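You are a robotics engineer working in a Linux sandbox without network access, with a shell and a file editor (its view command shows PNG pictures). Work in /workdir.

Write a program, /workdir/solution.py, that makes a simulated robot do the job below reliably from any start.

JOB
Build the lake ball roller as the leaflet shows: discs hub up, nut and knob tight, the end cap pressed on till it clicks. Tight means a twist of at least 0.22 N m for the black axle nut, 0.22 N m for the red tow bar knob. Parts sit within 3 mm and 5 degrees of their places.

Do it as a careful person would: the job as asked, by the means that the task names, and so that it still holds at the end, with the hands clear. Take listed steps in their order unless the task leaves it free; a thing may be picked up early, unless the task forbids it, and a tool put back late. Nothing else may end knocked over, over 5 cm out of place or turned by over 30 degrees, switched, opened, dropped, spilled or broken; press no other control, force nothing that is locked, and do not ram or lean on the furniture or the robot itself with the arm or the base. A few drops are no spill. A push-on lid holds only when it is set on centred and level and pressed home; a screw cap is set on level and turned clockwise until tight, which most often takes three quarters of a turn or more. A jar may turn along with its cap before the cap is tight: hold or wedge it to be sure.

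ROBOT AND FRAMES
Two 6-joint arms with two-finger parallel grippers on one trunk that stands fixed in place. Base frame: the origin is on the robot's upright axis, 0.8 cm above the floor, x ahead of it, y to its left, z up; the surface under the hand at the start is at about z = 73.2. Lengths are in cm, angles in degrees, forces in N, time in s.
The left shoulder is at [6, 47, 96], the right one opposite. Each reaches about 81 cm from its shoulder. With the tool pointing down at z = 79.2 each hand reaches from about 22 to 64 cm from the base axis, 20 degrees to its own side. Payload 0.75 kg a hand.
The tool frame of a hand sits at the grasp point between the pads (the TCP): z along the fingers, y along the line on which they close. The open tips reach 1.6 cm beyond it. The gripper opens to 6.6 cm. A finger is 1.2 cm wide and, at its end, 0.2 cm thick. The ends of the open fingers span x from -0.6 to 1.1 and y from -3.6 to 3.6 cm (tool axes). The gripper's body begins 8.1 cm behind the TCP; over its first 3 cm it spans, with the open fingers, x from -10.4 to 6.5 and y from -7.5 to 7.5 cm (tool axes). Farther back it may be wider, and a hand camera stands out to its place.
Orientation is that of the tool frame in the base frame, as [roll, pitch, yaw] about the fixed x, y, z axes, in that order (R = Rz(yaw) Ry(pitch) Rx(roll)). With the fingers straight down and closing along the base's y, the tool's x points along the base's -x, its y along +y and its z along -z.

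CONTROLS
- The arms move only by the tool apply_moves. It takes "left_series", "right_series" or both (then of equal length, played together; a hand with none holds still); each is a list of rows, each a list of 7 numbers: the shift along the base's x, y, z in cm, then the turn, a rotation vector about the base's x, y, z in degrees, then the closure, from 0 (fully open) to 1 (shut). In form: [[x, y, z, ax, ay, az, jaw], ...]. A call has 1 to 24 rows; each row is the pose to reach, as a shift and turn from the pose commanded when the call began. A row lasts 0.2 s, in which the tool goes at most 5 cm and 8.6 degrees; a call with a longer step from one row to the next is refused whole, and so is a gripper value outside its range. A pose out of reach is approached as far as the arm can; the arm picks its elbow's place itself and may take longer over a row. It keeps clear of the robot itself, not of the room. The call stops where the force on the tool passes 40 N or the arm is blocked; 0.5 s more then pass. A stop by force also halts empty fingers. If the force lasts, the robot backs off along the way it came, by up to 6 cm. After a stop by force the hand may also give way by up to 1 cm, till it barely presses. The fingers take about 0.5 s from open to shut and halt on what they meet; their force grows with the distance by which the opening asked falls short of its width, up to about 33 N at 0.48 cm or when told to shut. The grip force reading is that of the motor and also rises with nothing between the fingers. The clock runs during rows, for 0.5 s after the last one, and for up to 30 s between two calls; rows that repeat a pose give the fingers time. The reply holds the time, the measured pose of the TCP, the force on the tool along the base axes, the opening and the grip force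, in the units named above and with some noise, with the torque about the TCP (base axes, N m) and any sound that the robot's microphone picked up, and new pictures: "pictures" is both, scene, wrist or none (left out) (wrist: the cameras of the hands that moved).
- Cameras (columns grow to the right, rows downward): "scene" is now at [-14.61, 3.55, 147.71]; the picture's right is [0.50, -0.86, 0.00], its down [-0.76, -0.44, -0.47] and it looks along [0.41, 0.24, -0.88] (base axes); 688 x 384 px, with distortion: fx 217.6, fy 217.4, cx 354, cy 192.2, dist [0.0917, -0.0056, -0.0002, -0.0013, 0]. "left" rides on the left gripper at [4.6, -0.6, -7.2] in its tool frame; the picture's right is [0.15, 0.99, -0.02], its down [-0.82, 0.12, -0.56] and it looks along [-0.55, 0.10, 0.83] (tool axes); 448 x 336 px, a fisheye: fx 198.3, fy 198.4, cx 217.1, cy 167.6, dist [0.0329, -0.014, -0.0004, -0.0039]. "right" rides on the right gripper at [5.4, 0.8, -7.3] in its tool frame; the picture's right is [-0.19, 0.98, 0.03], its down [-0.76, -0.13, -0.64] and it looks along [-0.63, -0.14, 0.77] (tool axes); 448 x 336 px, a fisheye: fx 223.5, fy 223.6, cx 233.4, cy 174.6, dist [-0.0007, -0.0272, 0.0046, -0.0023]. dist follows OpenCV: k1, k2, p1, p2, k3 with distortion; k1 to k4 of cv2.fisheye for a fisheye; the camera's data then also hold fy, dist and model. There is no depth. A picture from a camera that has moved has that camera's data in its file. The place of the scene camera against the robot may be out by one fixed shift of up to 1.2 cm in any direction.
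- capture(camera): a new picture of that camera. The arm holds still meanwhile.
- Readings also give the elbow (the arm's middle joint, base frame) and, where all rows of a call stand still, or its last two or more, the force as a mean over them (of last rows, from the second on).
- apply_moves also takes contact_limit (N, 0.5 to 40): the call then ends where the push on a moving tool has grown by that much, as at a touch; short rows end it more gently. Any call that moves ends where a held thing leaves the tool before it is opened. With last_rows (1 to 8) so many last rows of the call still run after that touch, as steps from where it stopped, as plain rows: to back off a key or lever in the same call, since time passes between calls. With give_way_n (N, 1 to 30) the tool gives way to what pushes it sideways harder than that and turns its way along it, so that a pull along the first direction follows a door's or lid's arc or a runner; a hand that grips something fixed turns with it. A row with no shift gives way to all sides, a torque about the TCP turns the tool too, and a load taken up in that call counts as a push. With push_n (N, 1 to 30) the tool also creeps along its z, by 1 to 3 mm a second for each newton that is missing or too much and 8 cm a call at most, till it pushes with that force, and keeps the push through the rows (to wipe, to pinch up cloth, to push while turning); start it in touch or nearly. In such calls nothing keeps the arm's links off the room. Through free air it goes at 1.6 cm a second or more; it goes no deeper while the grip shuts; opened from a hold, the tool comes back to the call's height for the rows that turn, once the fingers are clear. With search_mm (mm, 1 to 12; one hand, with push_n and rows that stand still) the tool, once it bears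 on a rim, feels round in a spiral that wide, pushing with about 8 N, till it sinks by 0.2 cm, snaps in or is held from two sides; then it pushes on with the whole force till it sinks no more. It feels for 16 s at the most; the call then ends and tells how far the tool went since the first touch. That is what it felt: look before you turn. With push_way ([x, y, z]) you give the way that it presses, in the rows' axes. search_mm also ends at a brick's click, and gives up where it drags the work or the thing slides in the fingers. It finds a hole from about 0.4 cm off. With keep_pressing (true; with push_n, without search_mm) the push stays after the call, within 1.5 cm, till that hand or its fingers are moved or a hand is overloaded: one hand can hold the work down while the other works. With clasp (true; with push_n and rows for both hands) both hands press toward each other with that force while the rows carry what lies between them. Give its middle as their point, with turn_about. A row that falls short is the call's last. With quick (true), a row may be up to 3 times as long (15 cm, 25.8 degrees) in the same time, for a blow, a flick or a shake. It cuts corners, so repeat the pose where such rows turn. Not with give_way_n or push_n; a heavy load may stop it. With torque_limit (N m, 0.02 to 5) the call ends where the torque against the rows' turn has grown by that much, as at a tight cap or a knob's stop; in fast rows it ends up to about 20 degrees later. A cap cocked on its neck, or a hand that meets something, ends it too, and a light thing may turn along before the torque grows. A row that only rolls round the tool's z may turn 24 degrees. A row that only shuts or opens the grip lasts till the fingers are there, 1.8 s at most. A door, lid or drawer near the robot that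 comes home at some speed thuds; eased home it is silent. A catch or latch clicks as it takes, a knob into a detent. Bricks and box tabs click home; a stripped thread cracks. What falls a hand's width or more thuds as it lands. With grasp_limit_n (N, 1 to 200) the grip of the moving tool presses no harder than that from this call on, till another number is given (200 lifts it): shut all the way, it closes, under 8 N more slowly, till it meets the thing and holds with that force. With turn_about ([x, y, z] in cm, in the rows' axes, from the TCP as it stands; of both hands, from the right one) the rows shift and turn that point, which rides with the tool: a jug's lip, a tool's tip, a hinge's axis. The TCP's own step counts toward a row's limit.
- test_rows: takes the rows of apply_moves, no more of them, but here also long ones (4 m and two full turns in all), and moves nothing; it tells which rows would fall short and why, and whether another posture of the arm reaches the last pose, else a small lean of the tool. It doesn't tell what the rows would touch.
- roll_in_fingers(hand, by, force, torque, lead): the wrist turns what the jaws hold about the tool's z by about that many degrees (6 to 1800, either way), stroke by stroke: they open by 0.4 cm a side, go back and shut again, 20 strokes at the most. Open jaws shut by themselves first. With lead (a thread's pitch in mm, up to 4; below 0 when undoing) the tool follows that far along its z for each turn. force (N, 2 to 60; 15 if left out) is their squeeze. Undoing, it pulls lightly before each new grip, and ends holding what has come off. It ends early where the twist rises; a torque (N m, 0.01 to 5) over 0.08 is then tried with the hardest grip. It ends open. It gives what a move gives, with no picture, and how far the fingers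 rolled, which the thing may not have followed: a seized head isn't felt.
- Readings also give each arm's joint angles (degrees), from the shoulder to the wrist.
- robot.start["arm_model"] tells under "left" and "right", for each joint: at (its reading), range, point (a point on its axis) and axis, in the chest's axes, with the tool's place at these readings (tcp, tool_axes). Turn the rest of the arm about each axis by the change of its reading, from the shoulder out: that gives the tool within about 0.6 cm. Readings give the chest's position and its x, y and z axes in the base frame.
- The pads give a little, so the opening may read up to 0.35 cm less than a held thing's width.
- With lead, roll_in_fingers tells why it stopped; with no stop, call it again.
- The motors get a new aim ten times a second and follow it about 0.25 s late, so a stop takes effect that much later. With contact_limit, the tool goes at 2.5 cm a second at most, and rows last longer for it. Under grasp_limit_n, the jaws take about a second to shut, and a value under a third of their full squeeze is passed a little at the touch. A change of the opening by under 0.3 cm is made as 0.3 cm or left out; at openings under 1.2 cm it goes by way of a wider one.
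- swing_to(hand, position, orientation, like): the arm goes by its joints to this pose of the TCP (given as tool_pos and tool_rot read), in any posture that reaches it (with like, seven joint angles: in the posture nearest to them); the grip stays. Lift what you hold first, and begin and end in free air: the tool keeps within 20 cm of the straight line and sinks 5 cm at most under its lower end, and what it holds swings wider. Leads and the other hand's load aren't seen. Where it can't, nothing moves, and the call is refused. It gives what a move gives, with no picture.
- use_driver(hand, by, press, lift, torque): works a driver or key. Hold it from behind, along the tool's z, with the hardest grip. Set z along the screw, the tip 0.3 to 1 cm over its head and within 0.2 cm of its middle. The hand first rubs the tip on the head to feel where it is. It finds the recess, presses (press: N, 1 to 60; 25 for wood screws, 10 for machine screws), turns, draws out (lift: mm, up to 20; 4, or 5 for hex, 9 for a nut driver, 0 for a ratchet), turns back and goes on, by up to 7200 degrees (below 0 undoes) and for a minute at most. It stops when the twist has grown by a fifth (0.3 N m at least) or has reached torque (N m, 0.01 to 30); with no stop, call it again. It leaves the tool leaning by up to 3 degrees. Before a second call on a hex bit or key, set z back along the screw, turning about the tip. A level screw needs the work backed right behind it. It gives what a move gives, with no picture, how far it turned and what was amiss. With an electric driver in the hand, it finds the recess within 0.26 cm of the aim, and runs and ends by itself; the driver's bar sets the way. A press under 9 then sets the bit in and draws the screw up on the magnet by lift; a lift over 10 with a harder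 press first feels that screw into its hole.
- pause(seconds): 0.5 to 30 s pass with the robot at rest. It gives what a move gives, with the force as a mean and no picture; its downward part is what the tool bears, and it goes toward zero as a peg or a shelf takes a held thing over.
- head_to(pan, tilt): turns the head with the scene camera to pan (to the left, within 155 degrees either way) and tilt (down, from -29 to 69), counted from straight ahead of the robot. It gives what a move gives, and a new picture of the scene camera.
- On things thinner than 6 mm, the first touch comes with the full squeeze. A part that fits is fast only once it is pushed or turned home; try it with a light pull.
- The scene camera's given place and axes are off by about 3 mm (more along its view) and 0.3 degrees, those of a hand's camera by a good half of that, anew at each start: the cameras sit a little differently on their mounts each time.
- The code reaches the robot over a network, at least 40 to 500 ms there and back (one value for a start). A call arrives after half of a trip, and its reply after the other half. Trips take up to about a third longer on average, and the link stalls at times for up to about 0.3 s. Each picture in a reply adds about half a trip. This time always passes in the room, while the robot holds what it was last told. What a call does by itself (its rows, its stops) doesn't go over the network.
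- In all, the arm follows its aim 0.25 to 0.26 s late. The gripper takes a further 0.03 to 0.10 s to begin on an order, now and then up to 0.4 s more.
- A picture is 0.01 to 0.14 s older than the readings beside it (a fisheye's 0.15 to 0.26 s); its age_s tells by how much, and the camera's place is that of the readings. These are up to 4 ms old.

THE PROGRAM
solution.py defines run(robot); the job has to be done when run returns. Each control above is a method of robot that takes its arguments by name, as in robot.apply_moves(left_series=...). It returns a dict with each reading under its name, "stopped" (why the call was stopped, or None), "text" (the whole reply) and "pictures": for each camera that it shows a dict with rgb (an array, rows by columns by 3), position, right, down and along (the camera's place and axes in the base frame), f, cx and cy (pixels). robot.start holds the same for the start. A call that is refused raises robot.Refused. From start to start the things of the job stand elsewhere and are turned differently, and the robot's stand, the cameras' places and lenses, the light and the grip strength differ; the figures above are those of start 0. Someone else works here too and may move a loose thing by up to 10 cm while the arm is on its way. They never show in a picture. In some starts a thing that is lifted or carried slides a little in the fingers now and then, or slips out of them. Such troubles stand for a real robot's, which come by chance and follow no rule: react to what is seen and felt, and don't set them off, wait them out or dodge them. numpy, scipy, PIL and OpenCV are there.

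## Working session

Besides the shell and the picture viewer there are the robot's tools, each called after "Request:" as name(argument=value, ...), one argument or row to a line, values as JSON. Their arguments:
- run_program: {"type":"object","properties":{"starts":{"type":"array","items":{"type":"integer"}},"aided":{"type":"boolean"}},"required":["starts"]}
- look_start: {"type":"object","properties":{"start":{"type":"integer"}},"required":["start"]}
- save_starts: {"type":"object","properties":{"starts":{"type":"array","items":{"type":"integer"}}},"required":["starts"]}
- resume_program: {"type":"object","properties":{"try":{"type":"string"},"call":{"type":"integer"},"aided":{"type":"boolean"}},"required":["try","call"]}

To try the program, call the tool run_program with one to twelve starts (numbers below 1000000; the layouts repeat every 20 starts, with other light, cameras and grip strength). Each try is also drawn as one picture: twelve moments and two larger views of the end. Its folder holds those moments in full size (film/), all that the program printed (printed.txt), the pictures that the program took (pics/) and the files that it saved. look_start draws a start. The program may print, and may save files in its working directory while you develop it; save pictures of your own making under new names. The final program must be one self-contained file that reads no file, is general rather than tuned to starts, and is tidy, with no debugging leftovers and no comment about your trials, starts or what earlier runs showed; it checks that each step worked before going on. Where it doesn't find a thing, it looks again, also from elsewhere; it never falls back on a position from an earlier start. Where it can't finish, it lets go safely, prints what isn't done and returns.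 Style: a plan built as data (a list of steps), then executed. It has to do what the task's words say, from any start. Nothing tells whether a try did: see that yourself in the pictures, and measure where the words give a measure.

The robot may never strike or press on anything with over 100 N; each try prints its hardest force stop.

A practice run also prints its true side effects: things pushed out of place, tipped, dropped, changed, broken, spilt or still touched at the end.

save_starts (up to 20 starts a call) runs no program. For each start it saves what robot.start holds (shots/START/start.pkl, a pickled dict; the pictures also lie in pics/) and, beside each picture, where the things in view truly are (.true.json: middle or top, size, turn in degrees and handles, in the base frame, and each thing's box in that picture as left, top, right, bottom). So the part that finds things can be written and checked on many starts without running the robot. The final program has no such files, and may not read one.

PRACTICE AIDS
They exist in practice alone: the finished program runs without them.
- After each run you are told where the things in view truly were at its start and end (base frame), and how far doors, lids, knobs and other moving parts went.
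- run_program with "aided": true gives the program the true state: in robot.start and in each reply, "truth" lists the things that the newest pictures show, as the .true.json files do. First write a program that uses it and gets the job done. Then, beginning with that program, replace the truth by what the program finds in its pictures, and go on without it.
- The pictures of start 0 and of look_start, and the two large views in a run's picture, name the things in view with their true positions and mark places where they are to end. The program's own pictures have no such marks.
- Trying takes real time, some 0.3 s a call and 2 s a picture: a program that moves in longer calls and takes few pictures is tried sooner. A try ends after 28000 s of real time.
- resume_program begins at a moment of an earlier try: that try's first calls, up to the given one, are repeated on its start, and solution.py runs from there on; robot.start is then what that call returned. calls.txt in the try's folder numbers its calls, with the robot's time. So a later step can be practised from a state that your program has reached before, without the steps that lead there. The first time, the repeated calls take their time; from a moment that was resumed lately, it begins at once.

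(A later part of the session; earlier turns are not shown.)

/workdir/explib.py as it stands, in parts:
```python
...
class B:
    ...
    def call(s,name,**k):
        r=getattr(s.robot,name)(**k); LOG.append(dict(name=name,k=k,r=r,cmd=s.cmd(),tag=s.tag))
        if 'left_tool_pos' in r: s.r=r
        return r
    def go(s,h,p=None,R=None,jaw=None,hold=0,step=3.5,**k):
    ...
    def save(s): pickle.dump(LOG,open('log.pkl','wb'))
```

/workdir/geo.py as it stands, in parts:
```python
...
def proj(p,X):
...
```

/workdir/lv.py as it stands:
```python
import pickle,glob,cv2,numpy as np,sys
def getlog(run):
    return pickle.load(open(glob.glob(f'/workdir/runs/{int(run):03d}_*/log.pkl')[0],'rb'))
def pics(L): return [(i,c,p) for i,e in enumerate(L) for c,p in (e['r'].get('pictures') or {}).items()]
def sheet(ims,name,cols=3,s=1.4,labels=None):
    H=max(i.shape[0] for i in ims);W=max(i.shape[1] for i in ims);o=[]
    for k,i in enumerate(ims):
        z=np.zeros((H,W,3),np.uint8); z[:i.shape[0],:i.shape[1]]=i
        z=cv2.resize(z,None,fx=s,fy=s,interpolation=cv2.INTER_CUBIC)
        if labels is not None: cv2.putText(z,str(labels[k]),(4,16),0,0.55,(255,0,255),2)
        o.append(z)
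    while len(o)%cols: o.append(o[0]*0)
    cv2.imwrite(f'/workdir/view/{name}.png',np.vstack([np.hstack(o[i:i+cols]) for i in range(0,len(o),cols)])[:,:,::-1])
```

View /workdir/view/a.png

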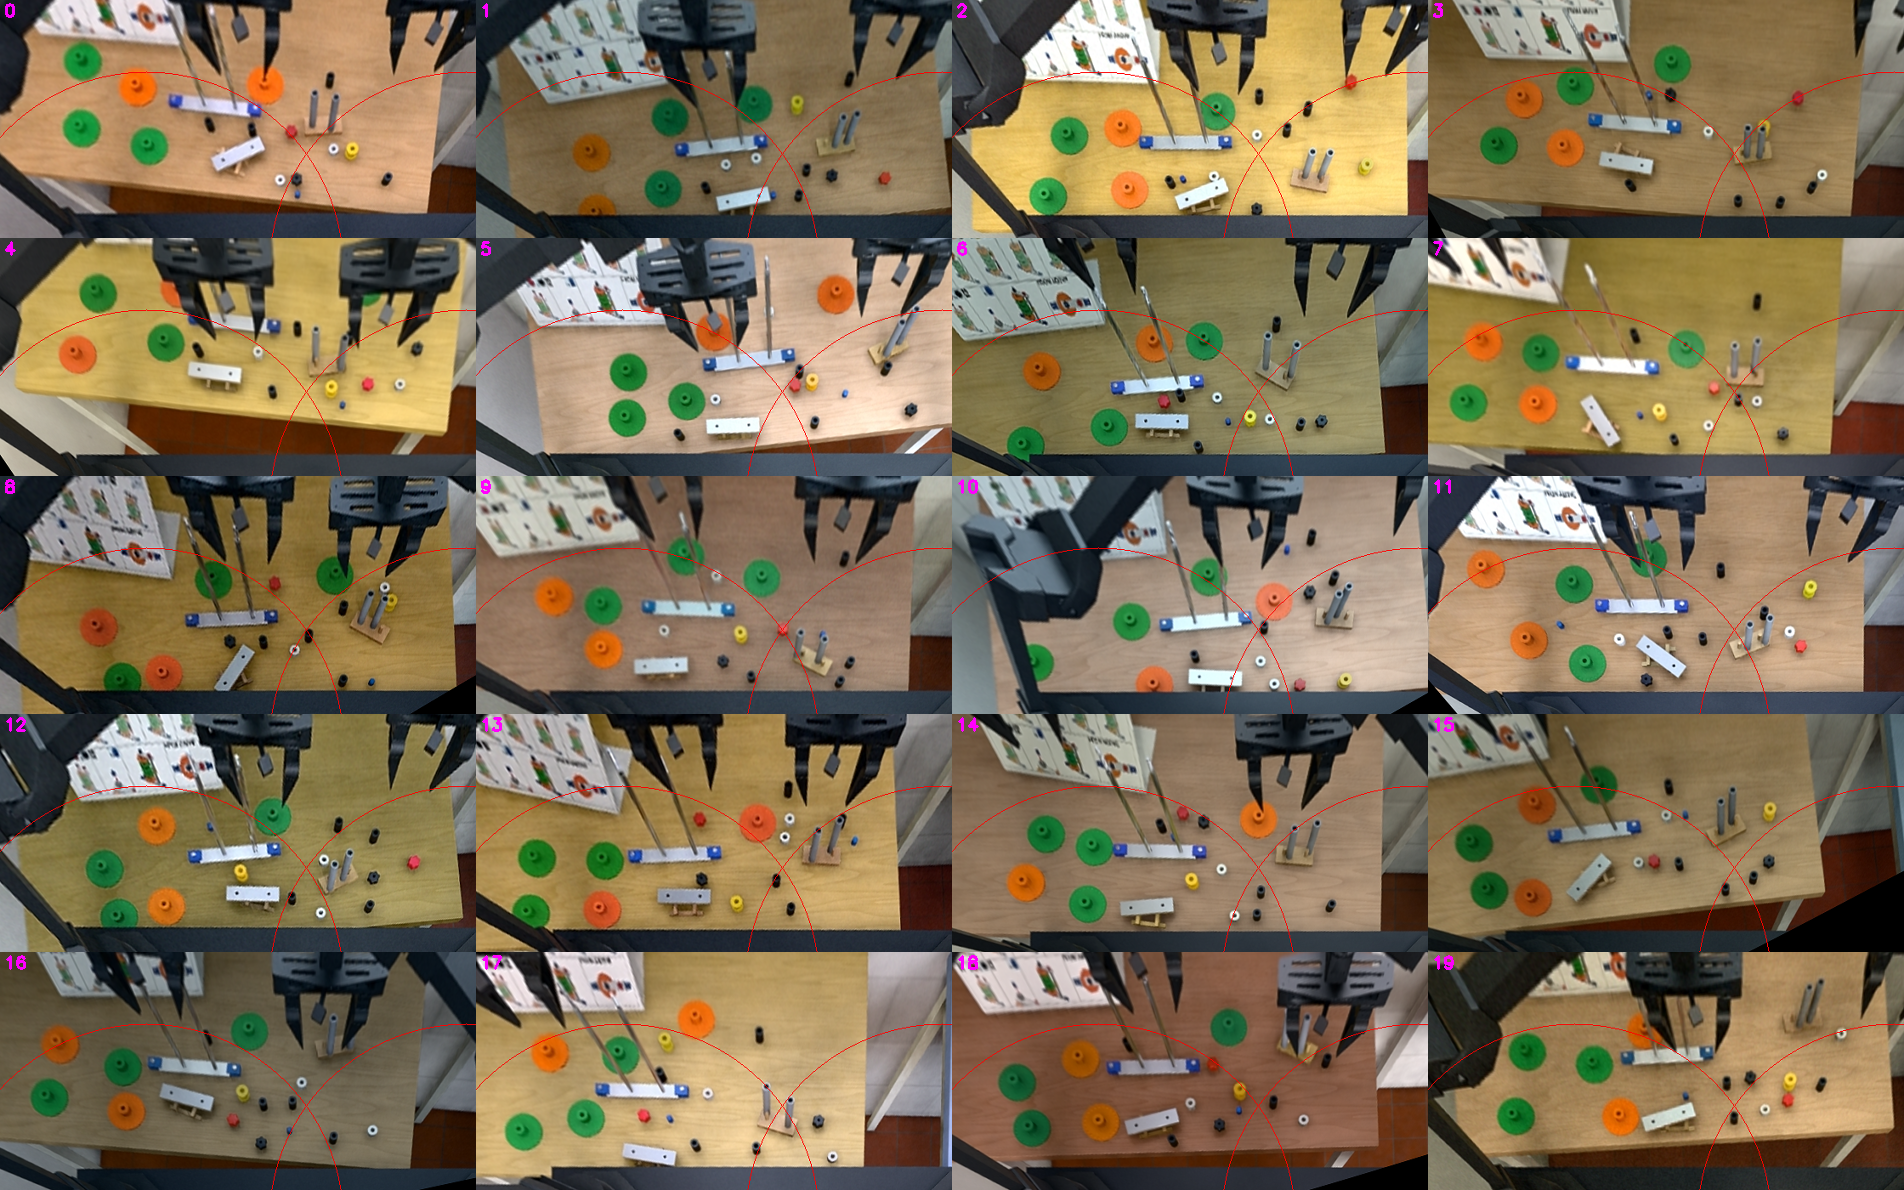

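```bash
cd /workdir
cat > kin.py <<'E'
import numpy as np
from scipy.spatial.transform import Rotation as Rot
J=[0,1,3,4,5,6]
def rz(a): c,s=np.cos(a),np.sin(a); return np.array([[c,-s,0],[s,c,0],[0,0,1.]])
def ry(a): c,s=np.cos(a),np.sin(a); return np.array([[c,0,s],[0,1.,0],[-s,0,c]])
class Arm:
    def __init__(s,h,L=(30.594,30.0,20.0,11.31)):
        s.sg=-1 if h=='left' else 1; s.sh=np.array([6,-47*s.sg,96.]); s.L=L
    def frames(s,q):
        a=np.radians(q); g=s.sg
        R1=rz(g*a[0]); R2=R1@ry(a[1]); R3=R1@ry(a[1]+a[2]); R4=R3@rz(g*a[3]); R5=R4@ry(a[4]); R6=R5@rz(g*a[5])
        e=s.sh+R2@ry(np.radians(s.L[3]))[:,2]*s.L[0]; w=e+R3[:,2]*s.L[1]; p=w+R6[:,2]*s.L[2]
        return e,w,p,R6,np.array([g*R1[:,2],R1[:,1],R1[:,1],g*R3[:,2],R4[:,1],g*R6[:,2]])
    def fk(s,q): return s.frames(q)[2:4]
    def jac(s,q):
        e,w,p,R,A=s.frames(q); P=np.array([s.sh,s.sh,e,w,w,w])
        return np.vstack([np.cross(A,p-P).T*np.pi/180,A.T])
    def ik(s,p,R):
        w=p-R[:,2]*s.L[2]-s.sh; az=np.arctan2(w[1],w[0]); d=np.linalg.norm(w); a,b=s.L[:2]
        c=(d*d-a*a-b*b)/(2*a*b)
        if abs(c)>1: return None
        el=np.arccos(c); up=np.arctan2(np.hypot(w[0],w[1]),w[2])-np.arctan2(b*np.sin(el),a+b*np.cos(el))
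        M=(rz(az)@ry(up+el)).T@R
        o=np.radians(s.L[3])
        return np.degrees([s.sg*az,up-o,el+o,s.sg*np.arctan2(M[1,2],M[0,2]),np.arccos(np.clip(M[2,2],-1,1)),s.sg*np.arctan2(M[2,1],-M[2,0])])
def grip(az,tilt):
    "fingers lean by tilt toward azimuth az, camera on the upper side"
    return rz(np.radians(az))@ry(np.radians(180-tilt))@rz(np.pi)
def rpy(R): return Rot.from_matrix(R).as_euler('xyz',degrees=True)
def Rm(e): return Rot.from_euler('xyz',e,degrees=True).as_matrix()
def rv(R): return Rot.from_matrix(R).as_rotvec(degrees=True)
E
python3 - <<'E'
from lv import *; from kin import *
from scipy.optimize import least_squares
np.set_printoptions(precision=3,suppress=True,linewidth=220)
L=getlog(4)+getlog(3)[:0]
for h in('left','right'):
    D=[(np.array(e['r'][h+'_joint angles'])[J],np.array(e['r'][h+'_tool_pos']),Rm(e['r'][h+'_tool_rot'])) for e in L[100:]]
    def res(x):
        A=Arm(h,x); return np.array([np.r_[A.fk(q)[0]-p,rv(A.fk(q)[1]@R.T)*.3] for q,p,R in D]).ravel()
    x0=[30.594,30,20,11.31]
    print(h,res(x0).reshape(-1,6).std(0),res(x0).reshape(-1,6).mean(0)); s=least_squares(res,x0); print(s.x,s.fun.reshape(-1,6).std(0))
    A=Arm(h); print(np.abs([A.ik(p,R)-q for q,p,R in D]).max(0))
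print(grip(0,35))
A=Arm('left')
for az in range(-90,91,15): print(az,A.ik(np.array([54,47,102.]),grip(az,35)),A.ik(np.array([70,47,76.]),grip(az,35)))
E
```

```text
left [0.026 0.022 0.035 0.015 0.014 0.017] [ 0.026 -0.032 -0.043 -0.003  0.016 -0.021]
[30.588 30.008 19.968 11.213] [0.023 0.024 0.025 0.015 0.014 0.017]
[0.079 0.185 0.184 0.097 0.107 0.152]
right [0.029 0.022 0.026 0.012 0.009 0.007] [ 0.044  0.024 -0.005  0.009  0.008  0.021]
[30.599 30.003 19.999 11.194] [0.018 0.022 0.017 0.012 0.009 0.007]
[  0.088   0.209   0.263 179.904  39.19  179.882]
[[ 0.819  0.     0.574]
 [ 0.    -1.     0.   ]
 [ 0.574  0.    -0.819]]
-90 [-13.441  27.995  64.471  34.095  95.622  77.529] None
-75 [-13.824  21.463  74.931  35.206  84.092  87.282] None
-60 [-13.228  15.546  83.876  35.114  72.7    98.389] [-9.676 70.069 35.799 36.254 65.443 97.38 ]
-45 [-11.495  10.404  91.211  32.923  61.637 111.846] [ -8.258  61.622  53.205  37.483  49.054 105.662]
-30 [ -8.569   6.327  96.721  27.168  51.551 129.148] [ -6.056  56.827  63.194  35.274  35.773 119.337]
-15 [ -4.598   3.671 100.159  16.107  43.905 151.988] [ -3.211  54.153  68.807  24.636  25.469 142.426]
0 [  -0.       2.743  101.331   -0.      40.926 -180.   ] [  -0.      53.284   70.641   -0.      21.076 -180.   ]
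15 [   4.598    3.671  100.159  -16.107   43.905 -151.988] [   3.211   54.153   68.807  -24.636   25.469 -142.426]
30 [   8.569    6.327   96.721  -27.168   51.551 -129.148] [   6.056   56.827   63.194  -35.274   35.773 -119.337]
45 [  11.495   10.404   91.211  -32.923   61.637 -111.846] [   8.258   61.622   53.205  -37.483   49.054 -105.662]
60 [ 13.228  15.546  83.876 -35.114  72.7   -98.389] [  9.676  70.069  35.799 -36.254  65.443 -97.38 ]
75 [ 13.824  21.463  74.931 -35.206  84.092 -87.282] None
90 [ 13.441  27.995  64.471 -34.095  95.622 -77.529] None
```

```bash
cd /workdir; sed -i 's/30.594,30.0,20.0,11.31/30.594,30.0,20.0,11.2/' kin.py; cat kin.py explib.py > solution.py; cat >> solution.py <<'E'
def q7(q): return [q[0],q[1],0,*q[2:]]
def run(robot):
    b=B(robot); A={h:Arm(h) for h in('left','right')}
    def swing(h,p,R):
        p=np.array(p,float); q=A[h].ik(p,R); b.p[h]=p; b.R[h]=Rot.from_matrix(R); t=b.r['time']
        r=b.call('swing_to',hand=h,position=p.tolist(),orientation=rpy(R).tolist(),like=[float(x) for x in q7(q)])
        print(h,np.round(q,1),np.round(np.array(r[h+'_joint angles'])[J]-q,1),np.round(r[h+'_tool_pos']-p,2),round(r['time']-t,1),r['stopped'])
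        r=b.call('pause',seconds=1.5)
        print('   ',np.round(np.array(r[h+'_joint angles'])[J]-q,1),np.round(r[h+'_tool_pos']-p,2),r[h+'_force'],r[h+'_moment'])
    swing('right',[28,-22,106],grip(80,70))
    print(b.r['text'])
    for az in (180,130,90,0+20):
        swing('left',[32,6,104],grip(az,0))
        b.call('capture',camera='right')
        b.call('capture',camera='scene')
    swing('left',[32,6,104],grip(90,0))
    b.go('left',jaw=1,hold=4); b.call('capture',camera='right')
    b.go('left',jaw=.6,hold=4); b.call('capture',camera='right');print(b.r['left_width'])
    swing('right',[20,-40,110],grip(180,0))
    swing('left',[52,29.5,103],grip(-35,35)); b.call('capture',camera='left');b.call('capture',camera='scene')
    swing('left',[54.5,29.5,103],grip(-35,35)); b.call('capture',camera='left')
    b.go('left',jaw=0,hold=4); b.call('capture',camera='left')
    swing('left',[54,20,104],grip(-45,35)); b.go('left',[54,20,101],hold=2); b.call('capture',camera='left')
    b.save()
E
```

```text
(no output)
```

Request:
run_program(
  starts=[0],
)

```text
start 0: the program ran to its end; ended at 54 s after 39 calls; force stops 0; side effects: none; picture: runs/005_start0/film.png
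truly, at the start (base frame, cm): white bush middle [32.1, 7.5, 73.8], turned -108.0 degrees; orange disc middle [60.6, 11.9, 74.0], turned -178.0 degrees; black spacer middle [46.5, 15.7, 74.5], turned 45.0 degrees; green disc middle [42.6, 46.4, 74.0], turned 113.0 degrees; black spacer middle [32.2, -23.7, 74.5], turned -16.0 degrees; green disc middle [67.6, 66.0, 74.0], turned -74.0 degrees; black spacer middle [47.9, 28.0, 74.5], turned -131.0 degrees; green disc middle [47.9, 66.4, 74.0], turned 120.0 degrees; black spacer middle [60.9, -7.1, 74.5], turned 88.0 degrees; orange disc middle [59.9, 49.7, 74.0], turned -176.0 degrees; white bush middle [41.2, -8.2, 73.8], turned -14.0 degrees; grey sleeve middle [48.2, -1.9, 79.0], turned -124.0 degrees; yellow rope bobbin middle [40.3, -13.4, 74.4], turned -43.0 degrees; grey sleeve middle [47.2, -7.4, 79.0], turned 139.0 degrees; side bar middle [38.9, 19.6, 75.2], turned -66.0 degrees; black axle nut middle [32.1, 2.7, 74.2], turned 33.0 degrees
truly, at the end (base frame, cm): white bush middle [32.1, 7.5, 73.8], turned -108.0 degrees; orange disc middle [60.6, 11.9, 74.0], turned -178.0 degrees; black spacer middle [46.5, 15.7, 74.5], turned 45.0 degrees; green disc middle [42.6, 46.4, 74.0], turned 113.0 degrees; black spacer middle [32.2, -23.7, 74.5], turned -16.0 degrees; green disc middle [67.6, 66.0, 74.0], turned -74.0 degrees; black spacer middle [47.9, 28.0, 74.5], turned -131.0 degrees; green disc middle [47.9, 66.4, 74.0], turned 120.0 degrees; black spacer middle [60.9, -7.1, 74.5], turned 88.0 degrees; orange disc middle [59.9, 49.7, 74.0], turned -176.0 degrees; white bush middle [41.2, -8.2, 73.8], turned -14.0 degrees; grey sleeve middle [48.2, -1.9, 79.0], turned -124.0 degrees; yellow rope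 bobbin middle [40.3, -13.4, 74.4], turned -43.0 degrees; grey sleeve middle [47.2, -7.4, 79.0], turned 139.0 degrees; side bar middle [38.9, 19.6, 75.2], turned -66.0 degrees; black axle nut middle [32.1, 2.7, 74.2], turned 33.0 degrees
.34]
left_tool_rot: [179.4, -0.3, 180.0]
left_force: [-3.3, 4.3, -4.9]
left_mean force: [-2.96, 5.27, -4.94]
left_moment: [-0.19, -0.11, 0.01]
left_width: 6.6
left_grip_force: 0.0
left_joint angles: [59.9, 12.7, 0.0, 65.1, 0.0, 102.9, 59.8]
left_elbow: [12.19, 36.31, 124.0]
right_tool_pos: [28.03, -21.86, 105.26]
right_tool_rot: [-177.4, -69.2, 78.0]
right_force: [7.1, 2.1, -0.5]
right_mean force: [7.12, 2.37, -0.03]
right_moment: [-0.03, 0.03, 0.23]
right_width: 6.6
right_grip_force: 0.1
right_joint angles: [19.4, -23.6, 0.0, 140.4, 82.0, 56.1, 71.9]
right_elbow: [-0.21, -49.21, 125.91]
chest position: [0.0, -0.0, 96.0]
chest axes: [[1.0, 0.0, 0.0], [0.0, 1.0, 0.0], [0.0, 0.0, 1.0]]
head pan, tilt: [30.2, 61.6]
left [57.6 26.7 55.9  0.  97.4 57.6] [ 0.2  0.1  0.9 -0.   0.3  0.1] [-0.32  0.2  -0.54] 1.2 None
    [ 0.2  0.2  0.8 -0.   0.2  0.1] [-0.28  0.13 -0.59] [-6.4, 9.9, -4.0] [0.21, 0.14, 0.03]
left [57.6 26.7 55.9  0.  97.4  7.6] [ 0.2  0.5  0.3 -0.1 -0.1  0.4] [-0.09 -0.04 -0.54] 2.3 None
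    [ 0.2  0.5  0.3 -0.1 -0.1  0.2] [-0.09 -0.04 -0.55] [-4.3, 5.1, -2.1] [-0.17, -0.13, 0.04]
left [ 57.6  26.7  55.9  -0.   97.4 -32.4] [ 0.2  0.5  0.3 -0.2  0.   0.4] [-0.07 -0.02 -0.54] 2.1 None
    [ 0.2  0.5  0.3 -0.2  0.   0.3] [-0.07 -0.02 -0.54] [-3.3, 4.5, -1.4] [-0.2, -0.04, 0.03]
left [  57.6   26.7   55.9   -0.    97.4 -102.4] [ 0.1  0.5  0.7 -0.3 -0.4  0.5] [-0.01 -0.01 -0.74] 2.6 None
    [ 0.1  0.5  0.7 -0.3 -0.4  0.4] [-0.01 -0.01 -0.76] [1.5, -3.3, 2.8] [0.17, 0.07, -0.02]
left [ 57.6  26.7  55.9  -0.   97.4 -32.4] [ 0.1  0.4  0.4 -0.2  0.2 -0.2] [-0.08  0.08 -0.57] 2.5 None
    [ 0.1  0.4  0.3 -0.2  0.3 -0.2] [-0.08  0.09 -0.54] [-7.5, 11.5, -4.9] [-0.2, -0.14, 0.02]
2.59
right [ 26.6 -37.6 114.9   0.  102.7  26.6] [-0.3  0.7  1.   0.2 -0.5  0.1] [ 0.1   0.08 -0.67] 2.9 None
    [-0.2  0.7  0.8  0.2 -0.3  0.1] [ 0.1   0.05 -0.57] [2.8, -0.9, -4.2] [0.16, -0.15, 0.0]
left [ 16.6   5.5  95.9  14.6  46.  154.5] [ 0.3  2.4 -0.3 -0.1  0.6 -0.5] [ 0.11 -0.27 -2.03] 3.3 None
    [ 0.2  2.4 -0.3 -0.1  0.6 -0.4] [ 0.12 -0.27 -2.03] [9.2, -3.4, 1.1] [0.13, 0.21, -0.1]
left [ 15.6  10.   89.9  14.9  47.7 153.7] [ 0.2  0.2  0.7 -0.1  0.1 -0. ] [-0.31 -0.03 -0.71] 1.7 None
    [ 0.2  0.3  0.6 -0.   0.1 -0. ] [-0.26 -0.04 -0.7 ] [-9.0, 1.3, -2.6] [-0.04, -0.23, 0.08]
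left [ 25.3  16.6  78.6  14.1  52.3 154.9] [-0.1  0.   1.  -0.3 -0.4  0.2] [-0.14  0.31 -0.73] 1.5 None
    [-0.1  0.   1.  -0.1 -0.4  0.1] [-0.16  0.24 -0.71] [-6.8, 3.7, -2.2] [0.07, 0.05, 0.0]
```

```bash
cd /workdir; python3 - <<'E'
from lv import *
L=getlog(5); P=pics(L)[3:]
ims=[p[2]['rgb'][::-1,::-1] if p[1]=='right' else p[2]['rgb'][:336,180:628] if p[1]=='scene' else p[2]['rgb'] for p in P]
sheet(ims,'a',4,1.05,[p[:2] for p in P])
E
```

```text
(no output)
```

View /workdir/view/a.png

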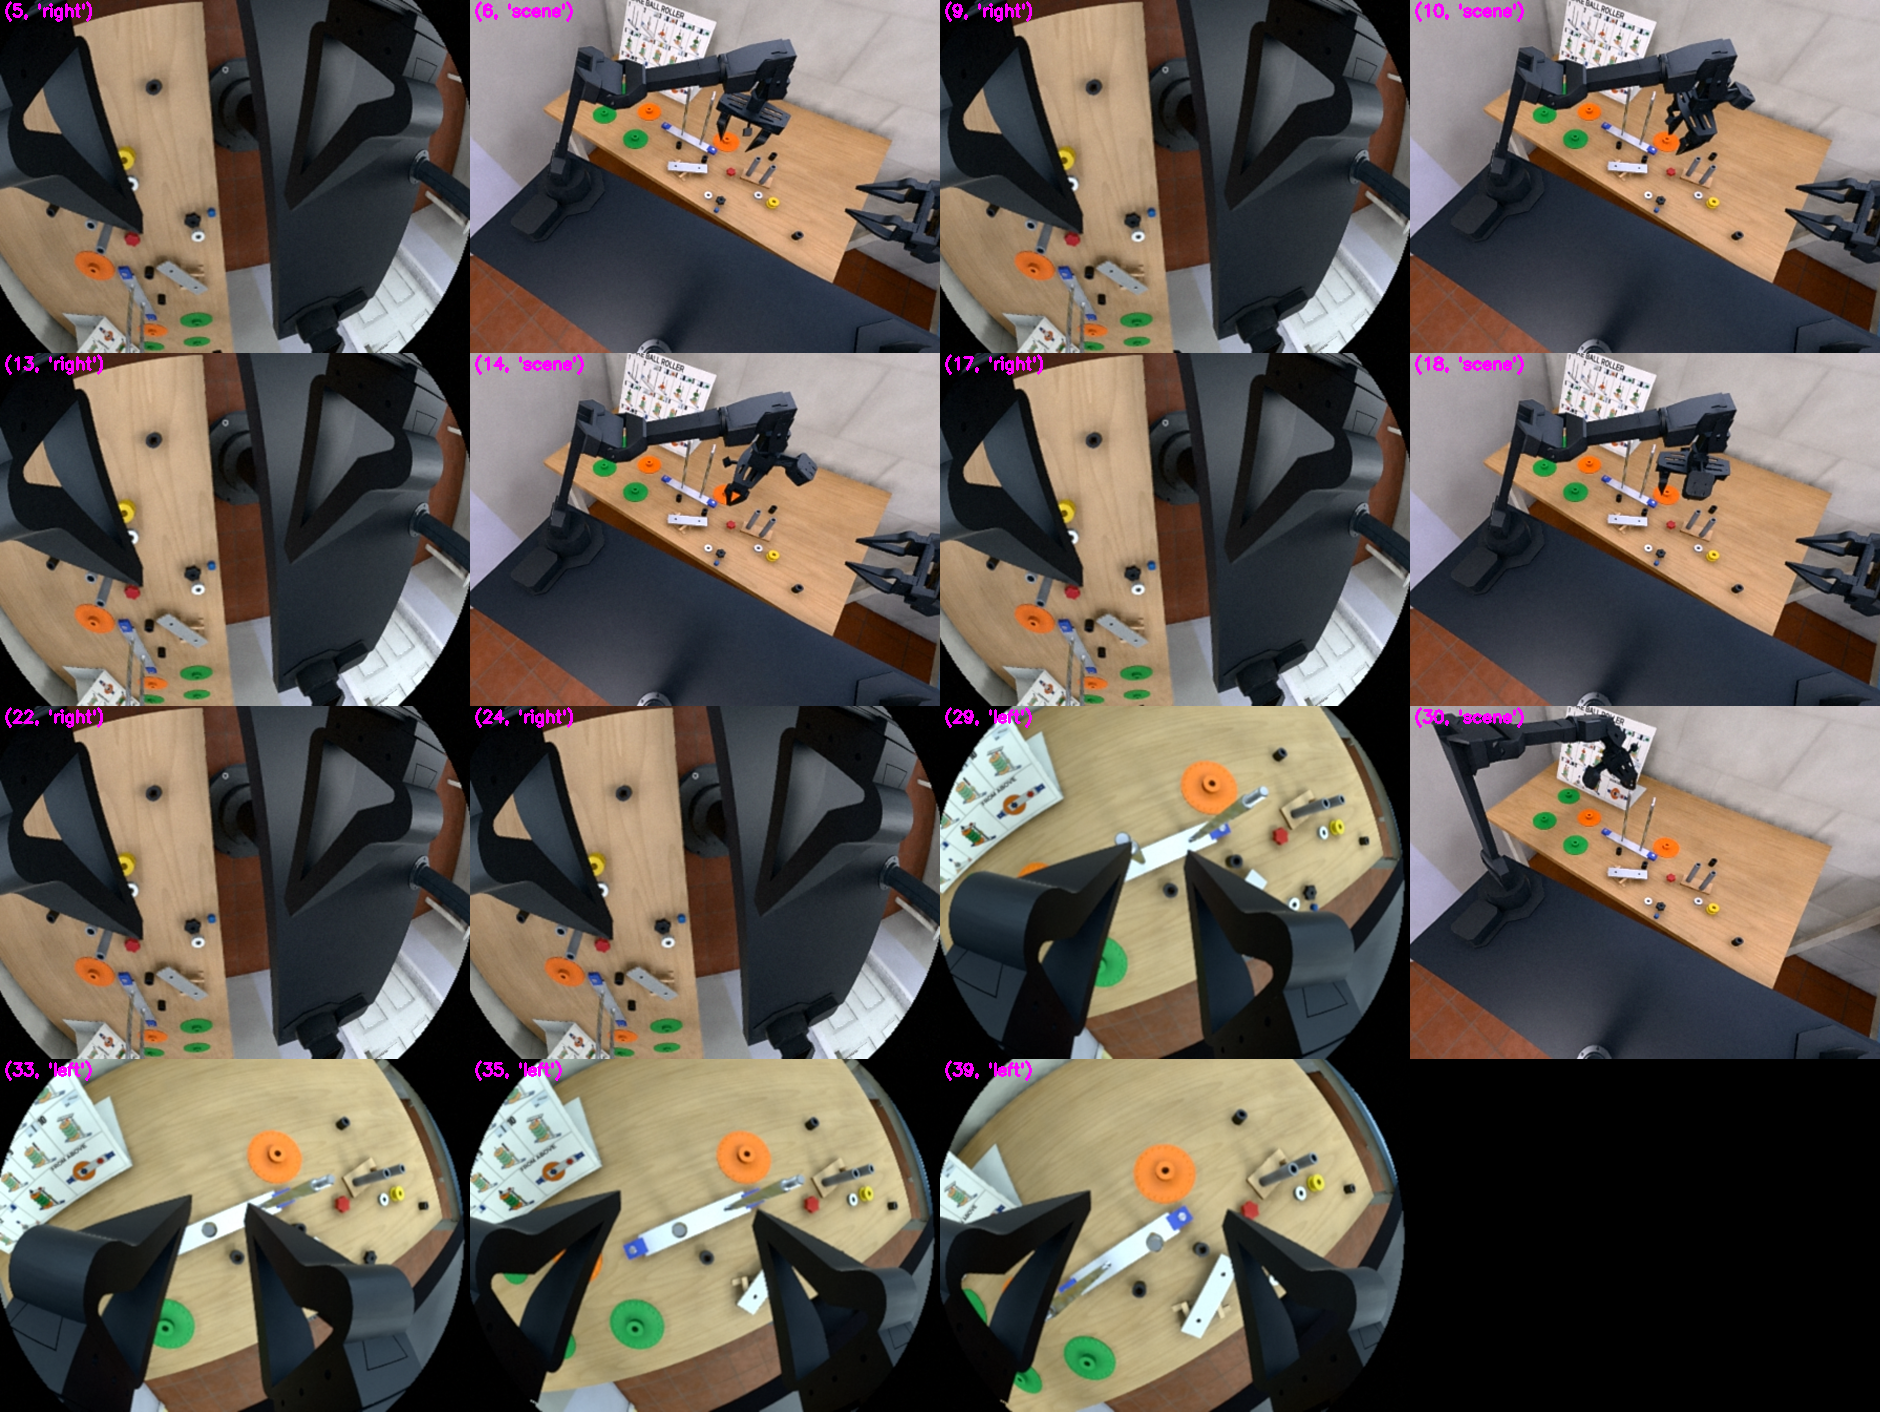

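```bash
cd /workdir; cat kin.py explib.py > solution.py; cat >> solution.py <<'E'
def q7(q): return [float(x) for x in (q[0],q[1],0,*q[2:])]
def run(robot):
    b=B(robot); A={h:Arm(h) for h in('left','right')}
    rng=np.random.default_rng(int(b.r['left_tool_pos'][0]*100))
    def swing(h,p,R):
        p=np.array(p,float); q=A[h].ik(p,R); b.p[h]=p; b.R[h]=Rot.from_matrix(R)
        r=b.call('swing_to',hand=h,position=p.tolist(),orientation=rpy(R).tolist(),like=q7(q))
        if r['stopped']: print('STOP',r['stopped'])
    def ok(q): return q is not None and q[2]>28 and q[2]<150 and abs(q[3])<150 and 20<q[4]<120 and abs(q[5])<168 and -60<q[1]<66
    def jig(h,amp=3.5):
        q=A[h].ik(b.p[h],b.R[h].as_matrix())
        d=rng.choice([-1,1],6)*amp*np.array([.6,1.2,1.2,1,1,1])
        if d[1]>0 and d[2]>0: d[2]*=-1
        p,R=A[h].fk(q+d); b.go(h,p,Rot.from_matrix(R),hold=4,pictures='wrist')
    b.tag='shape'
    if abs(b.r['left_tool_pos'][0]-26.88)<.1:
        swing('right',[32,-14,108],grip(85,55)@rz(np.pi))
        for az in (180,90):
            swing('left',[32,6,102],grip(az,0)); b.call('capture',camera='right')
        b.go('left',jaw=.6,hold=4);swing('left',[32,6,102],grip(180,0)); b.call('capture',camera='left');b.call('capture',camera='right')
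        swing('left',[32,6,102],grip(90,0)); b.call('capture',camera='right')
        b.go('left',jaw=0,hold=4)
    b.tag='scene'
    swing('right',[22,-42,112],grip(180,0)); swing('left',[22,52,112],grip(180,0))
    b.call('head_to',pan=18,tilt=52)
    for h,n,nl in(('left',12,7),('right',5,3)):
        sg=1 if h=='left' else -1
        b.tag='high'
        for i in range(n):
            while True:
                p=np.array([rng.uniform(28,58),sg*rng.uniform(-2,62 if sg>0 else 25),rng.uniform(110,114)]); R=grip(rng.uniform(-180,180),rng.choice([10,25,35,35]))
                if ok(A[h].ik(p,R)): break
            swing(h,p,R); jig(h)
        b.tag='low'
        for i in range(nl):
            while True:
                p=np.array([rng.uniform(30,45),rng.uniform(58,66),rng.uniform(90,93)] if sg>0 and i%2 else [rng.uniform(28,42),rng.uniform(-14,-6),rng.uniform(94,96)]); R=grip(rng.uniform(-180,180),rng.choice([10,25,35,35]))
                up=p+[0,0,110-p[2]]
                if sg>0 and not i%2 and R[0,2]<0: continue
                if all(ok(A[h].ik(p+(up-p)*t,R)) for t in(0,.5,1)) and abs(A[h].ik(p,R)-A[h].ik(up,R)).max()<60: break
            swing(h,up,R); b.go(h,p,hold=4,pictures='wrist'); jig(h); b.go(h,up,Rot.from_matrix(R),hold=3)
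        swing(h,[22,47*sg,112],grip(180,0))
    b.save()
E
```

```text
(no output)
```

Request:
run_program(
  starts=[0,2,13,18],
  aided=true,
)

```text
start 0: the program ran to its end; ended at 220 s after 91 calls; force stops 0; side effects: none; picture: runs/006_start0/film.png
truly, at the start (base frame, cm): white bush middle [32.1, 7.5, 73.8], turned -108.0 degrees; orange disc middle [60.6, 11.9, 74.0], turned -178.0 degrees; black spacer middle [46.5, 15.7, 74.5], turned 45.0 degrees; green disc middle [42.6, 46.4, 74.0], turned 113.0 degrees; black spacer middle [32.2, -23.7, 74.5], turned -16.0 degrees; green disc middle [67.6, 66.0, 74.0], turned -74.0 degrees; black spacer middle [47.9, 28.0, 74.5], turned -131.0 degrees; green disc middle [47.9, 66.4, 74.0], turned 120.0 degrees; black spacer middle [60.9, -7.1, 74.5], turned 88.0 degrees; orange disc middle [59.9, 49.7, 74.0], turned -176.0 degrees; white bush middle [41.2, -8.2, 73.8], turned -14.0 degrees; grey sleeve middle [48.2, -1.9, 79.0], turned -124.0 degrees; yellow rope bobbin middle [40.3, -13.4, 74.4], turned -43.0 degrees; grey sleeve middle [47.2, -7.4, 79.0], turned 139.0 degrees; side bar middle [38.9, 19.6, 75.2], turned -66.0 degrees; black axle nut middle [32.1, 2.7, 74.2], turned 33.0 degrees
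truly, at the end (base frame, cm): white bush middle [32.1, 7.5, 73.8], turned -108.0 degrees; orange disc middle [60.6, 11.9, 74.0], turned -178.0 degrees; black spacer middle [46.5, 15.7, 74.5], turned 45.0 degrees; green disc middle [42.6, 46.4, 74.0], turned 113.0 degrees; black spacer middle [32.2, -23.7, 74.5], turned -16.0 degrees; green disc middle [67.6, 66.0, 74.0], turned -74.0 degrees; black spacer middle [47.9, 28.0, 74.5], turned -131.0 degrees; green disc middle [47.9, 66.4, 74.0], turned 120.0 degrees; black spacer middle [60.9, -7.1, 74.5], turned 88.0 degrees; orange disc middle [59.9, 49.7, 74.0], turned -176.0 degrees; white bush middle [41.2, -8.2, 73.8], turned -14.0 degrees; grey sleeve middle [48.2, -1.9, 79.0], turned -124.0 degrees; yellow rope bobbin middle [40.3, -13.4, 74.4], turned -43.0 degrees; grey sleeve middle [47.2, -7.4, 79.0], turned 139.0 degrees; side bar middle [38.9, 19.6, 75.2], turned -66.0 degrees; black axle nut middle [32.1, 2.7, 74.2], turned 33.0 degrees

start 2: the program ran to its end; ended at 200 s after 79 calls; force stops 0; side effects: none; picture: runs/006_start2/film.png
truly, at the start (base frame, cm): white bush middle [45.3, 0.3, 74.7], turned 167.0 degrees; orange disc middle [29.6, 38.1, 74.9], turned -175.0 degrees; black spacer middle [52.7, -14.6, 75.4], turned -157.0 degrees; green disc middle [45.6, 55.9, 74.9], turned -26.0 degrees; black spacer middle [46.5, -8.5, 75.4], turned 117.0 degrees; green disc middle [52.9, 12.2, 74.9], turned 180.0 degrees; black spacer middle [56.2, -0.4, 75.4], turned 118.0 degrees; green disc middle [27.7, 62.3, 74.9], turned -47.0 degrees; black spacer middle [31.1, 25.6, 75.4], turned 61.0 degrees; orange disc middle [47.8, 40.1, 74.9], turned -29.0 degrees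; white bush middle [33.1, 12.9, 74.7], turned -27.0 degrees; grey sleeve middle [33.3, -13.8, 79.9], turned -70.0 degrees; yellow rope bobbin middle [35.9, -31.6, 75.3], turned 179.0 degrees; grey sleeve middle [33.1, -18.4, 79.9], turned 95.0 degrees; side bar middle [27.3, 16.3, 76.1], turned 111.0 degrees; black axle nut middle [23.3, 0.4, 75.1], turned 156.0 degrees
truly, at the end (base frame, cm): white bush middle [45.3, 0.3, 74.7], turned 167.0 degrees; orange disc middle [29.6, 38.1, 74.9], turned -175.0 degrees; black spacer middle [52.7, -14.6, 75.4], turned -157.0 degrees; green disc middle [45.6, 55.9, 74.9], turned -26.0 degrees; black spacer middle [46.5, -8.5, 75.4], turned 117.0 degrees; green disc middle [52.9, 12.2, 74.9], turned 180.0 degrees; black spacer middle [56.2, -0.4, 75.4], turned 118.0 degrees; green disc middle [27.7, 62.3, 74.9], turned -47.0 degrees; black spacer middle [31.1, 25.6, 75.4], turned 61.0 degrees; orange disc middle [47.8, 40.1, 74.9], turned -29.0 degrees; white bush middle [33.1, 12.9, 74.7], turned -27.0 degrees; grey sleeve middle [33.3, -13.8, 79.9], turned -70.0 degrees; yellow rope bobbin middle [35.9, -31.6, 75.3], turned 179.0 degrees; grey sleeve middle [33.1, -18.4, 79.9], turned 95.0 degrees; side bar middle [27.3, 16.3, 76.1], turned 111.0 degrees; black axle nut middle [23.3, 0.4, 75.1], turned 156.0 degrees

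start 13: the program ran to its end; ended at 187 s after 79 calls; force stops 0; side effects: none; picture: runs/006_start13/film.png
truly, at the start (base frame, cm): white bush middle [54.1, -2.3, 75.0], turned 59.0 degrees; orange disc middle [27.9, 53.3, 75.3], turned 51.0 degrees; black spacer middle [62.3, -1.8, 75.7], turned 21.0 degrees; green disc middle [26.8, 74.5, 75.3], turned -42.0 degrees; black spacer middle [53.0, -17.3, 75.7], turned -81.0 degrees; green disc middle [42.4, 52.4, 75.3], turned -86.0 degrees; black spacer middle [35.7, 1.6, 75.7], turned 115.0 degrees; green disc middle [43.1, 72.6, 75.3], turned 23.0 degrees; black spacer middle [27.5, -2.6, 75.7], turned 4.0 degrees; orange disc middle [53.5, 7.1, 75.3], turned -123.0 degrees; white bush middle [48.7, -0.9, 75.0], turned 14.0 degrees; grey sleeve middle [42.3, -8.8, 80.2], turned 130.0 degrees; yellow rope bobbin middle [29.1, 13.1, 75.6], turned 115.0 degrees; grey sleeve middle [44.9, -14.3, 80.2], turned 175.0 degrees; side bar middle [30.7, 28.3, 76.4], turned 89.0 degrees; black axle nut middle [36.1, 23.4, 75.5], turned 28.0 degrees
truly, at the end (base frame, cm): white bush middle [54.1, -2.3, 75.0], turned 59.0 degrees; orange disc middle [27.9, 53.3, 75.3], turned 51.0 degrees; black spacer middle [62.3, -1.8, 75.7], turned 21.0 degrees; green disc middle [26.8, 74.5, 75.3], turned -42.0 degrees; black spacer middle [53.0, -17.3, 75.7], turned -81.0 degrees; green disc middle [42.4, 52.4, 75.3], turned -86.0 degrees; black spacer middle [35.7, 1.6, 75.7], turned 115.0 degrees; green disc middle [43.1, 72.6, 75.3], turned 23.0 degrees; black spacer middle [27.5, -2.6, 75.7], turned 4.0 degrees; orange disc middle [53.5, 7.1, 75.3], turned -123.0 degrees; white bush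 middle [48.7, -0.9, 75.0], turned 14.0 degrees; grey sleeve middle [42.3, -8.8, 80.2], turned 130.0 degrees; yellow rope bobbin middle [29.1, 13.1, 75.6], turned 115.0 degrees; grey sleeve middle [44.9, -14.3, 80.2], turned 175.0 degrees; side bar middle [30.7, 28.3, 76.4], turned 89.0 degrees; black axle nut middle [36.1, 23.4, 75.5], turned 28.0 degrees

start 18: the program ran to its end; ended at 187 s after 79 calls; force stops 0; side effects: none; picture: runs/006_start18/film.png
truly, at the start (base frame, cm): white bush middle [35.6, -13.4, 74.2], turned -101.0 degrees; orange disc middle [35.3, 46.5, 74.4], turned 112.0 degrees; black spacer middle [57.4, 37.9, 74.9], turned -99.0 degrees; green disc middle [47.2, 71.4, 74.4], turned 167.0 degrees; black spacer middle [29.2, 24.9, 74.9], turned -22.0 degrees; green disc middle [63.6, 8.6, 74.4], turned -144.0 degrees; black spacer middle [40.5, -4.5, 74.9], turned -74.0 degrees; green disc middle [33.6, 67.0, 74.4], turned 14.0 degrees; black spacer middle [52.7, -20.0, 74.9], turned -60.0 degrees; orange disc middle [54.0, 52.5, 74.4], turned 63.0 degrees; white bush middle [40.4, 19.8, 74.2], turned -144.0 degrees; grey sleeve middle [57.6, -7.7, 79.4], turned -110.0 degrees; yellow rope bobbin middle [43.7, 5.3, 74.8], turned -61.0 degrees; grey sleeve middle [56.0, -12.4, 79.4], turned 63.0 degrees; side bar middle [34.3, 30.6, 75.6], turned -76.0 degrees; black axle nut middle [33.8, 11.2, 74.6], turned 28.0 degrees
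truly, at the end (base frame, cm): white bush middle [35.6, -13.4, 74.2], turned -101.0 degrees; orange disc middle [35.3, 46.5, 74.4], turned 112.0 degrees; black spacer middle [57.4, 37.9, 74.9], turned -99.0 degrees; green disc middle [47.2, 71.4, 74.4], turned 167.0 degrees; black spacer middle [29.2, 24.9, 74.9], turned -22.0 degrees; green disc middle [63.6, 8.6, 74.4], turned -144.0 degrees; black spacer middle [40.5, -4.5, 74.9], turned -74.0 degrees; green disc middle [33.6, 67.0, 74.4], turned 14.0 degrees; black spacer middle [52.7, -20.0, 74.9], turned -60.0 degrees; orange disc middle [54.0, 52.5, 74.4], turned 63.0 degrees; white bush middle [40.4, 19.8, 74.2], turned -144.0 degrees; grey sleeve middle [57.6, -7.7, 79.4], turned -110.0 degrees; yellow rope bobbin middle [43.7, 5.3, 74.8], turned -61.0 degrees; grey sleeve middle [56.0, -12.4, 79.4], turned 63.0 degrees; side bar middle [34.3, 30.6, 75.6], turned -76.0 degrees; black axle nut middle [33.8, 11.2, 74.6], turned 28.0 degrees
```

```bash
cd /workdir; ls runs
```

```text
002_start1
003_start0
004_start0
005_start0
006_start0
006_start13
006_start18
006_start2
```

```bash
cd /workdir; sed -i 's/^def getlog(run):/def getlog(run,st="*"):/; s/{int(run):03d}_\*/{int(run):03d}_start{st}/' lv.py; python3 - <<'E'
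from lv import *; from geo import *; from kin import *
L=getlog(6,0); P=[p for p in pics(L) if L[p[0]]['tag']=='shape' and p[1]=='right']
ims=[]
for i,c,p in P:
    r=L[i]['r'] if 'left_tool_pos' in L[i]['r'] else L[i-1]['r']
    T=np.array(r['left_tool_pos']);R=Rm(r['left_tool_rot'])
    v=R.T@(T-p['position']); ax=0 if abs(v[1])>abs(v[0]) else 1
    print(i,v.round(1),ax)
    U,Z=np.meshgrid(np.arange(-14,14,1/30),np.arange(-22,4,1/30))
    X=T+U.reshape(-1,1)*R[:,ax]+Z.reshape(-1,1)*R[:,2]
    u=proj(p,X).astype('f4').reshape(*U.shape,2)
    im=cv2.remap(p['rgb'],u[...,0],u[...,1],cv2.INTER_CUBIC)
    im=(255*(im/255.)**.6).astype('u1')
    for k in range(-14,14,2): cv2.line(im,((k+14)*30,0),((k+14)*30,780),(255,0,0) if k==0 else (255,255,0),1); cv2.putText(im,str(k),((k+14)*30+2,14),0,.5,(255,0,0))
    for k in range(-22,4,2): cv2.line(im,(0,(k+22)*30),(840,(k+22)*30),(255,0,0) if k==0 else (255,255,0),1); cv2.putText(im,str(k),(2,(k+22)*30-2),0,.5,(255,0,0))
    ims.append(im)
sheet(ims,'a',2,1)
E
```

```text
3 [-1.1 28.9  5.8] 0
5 [28.8  1.5  5.6] 1Traceback (most recent call last):
  File "<stdin>", line 6, in <module>
KeyError: 'left_tool_pos'
```

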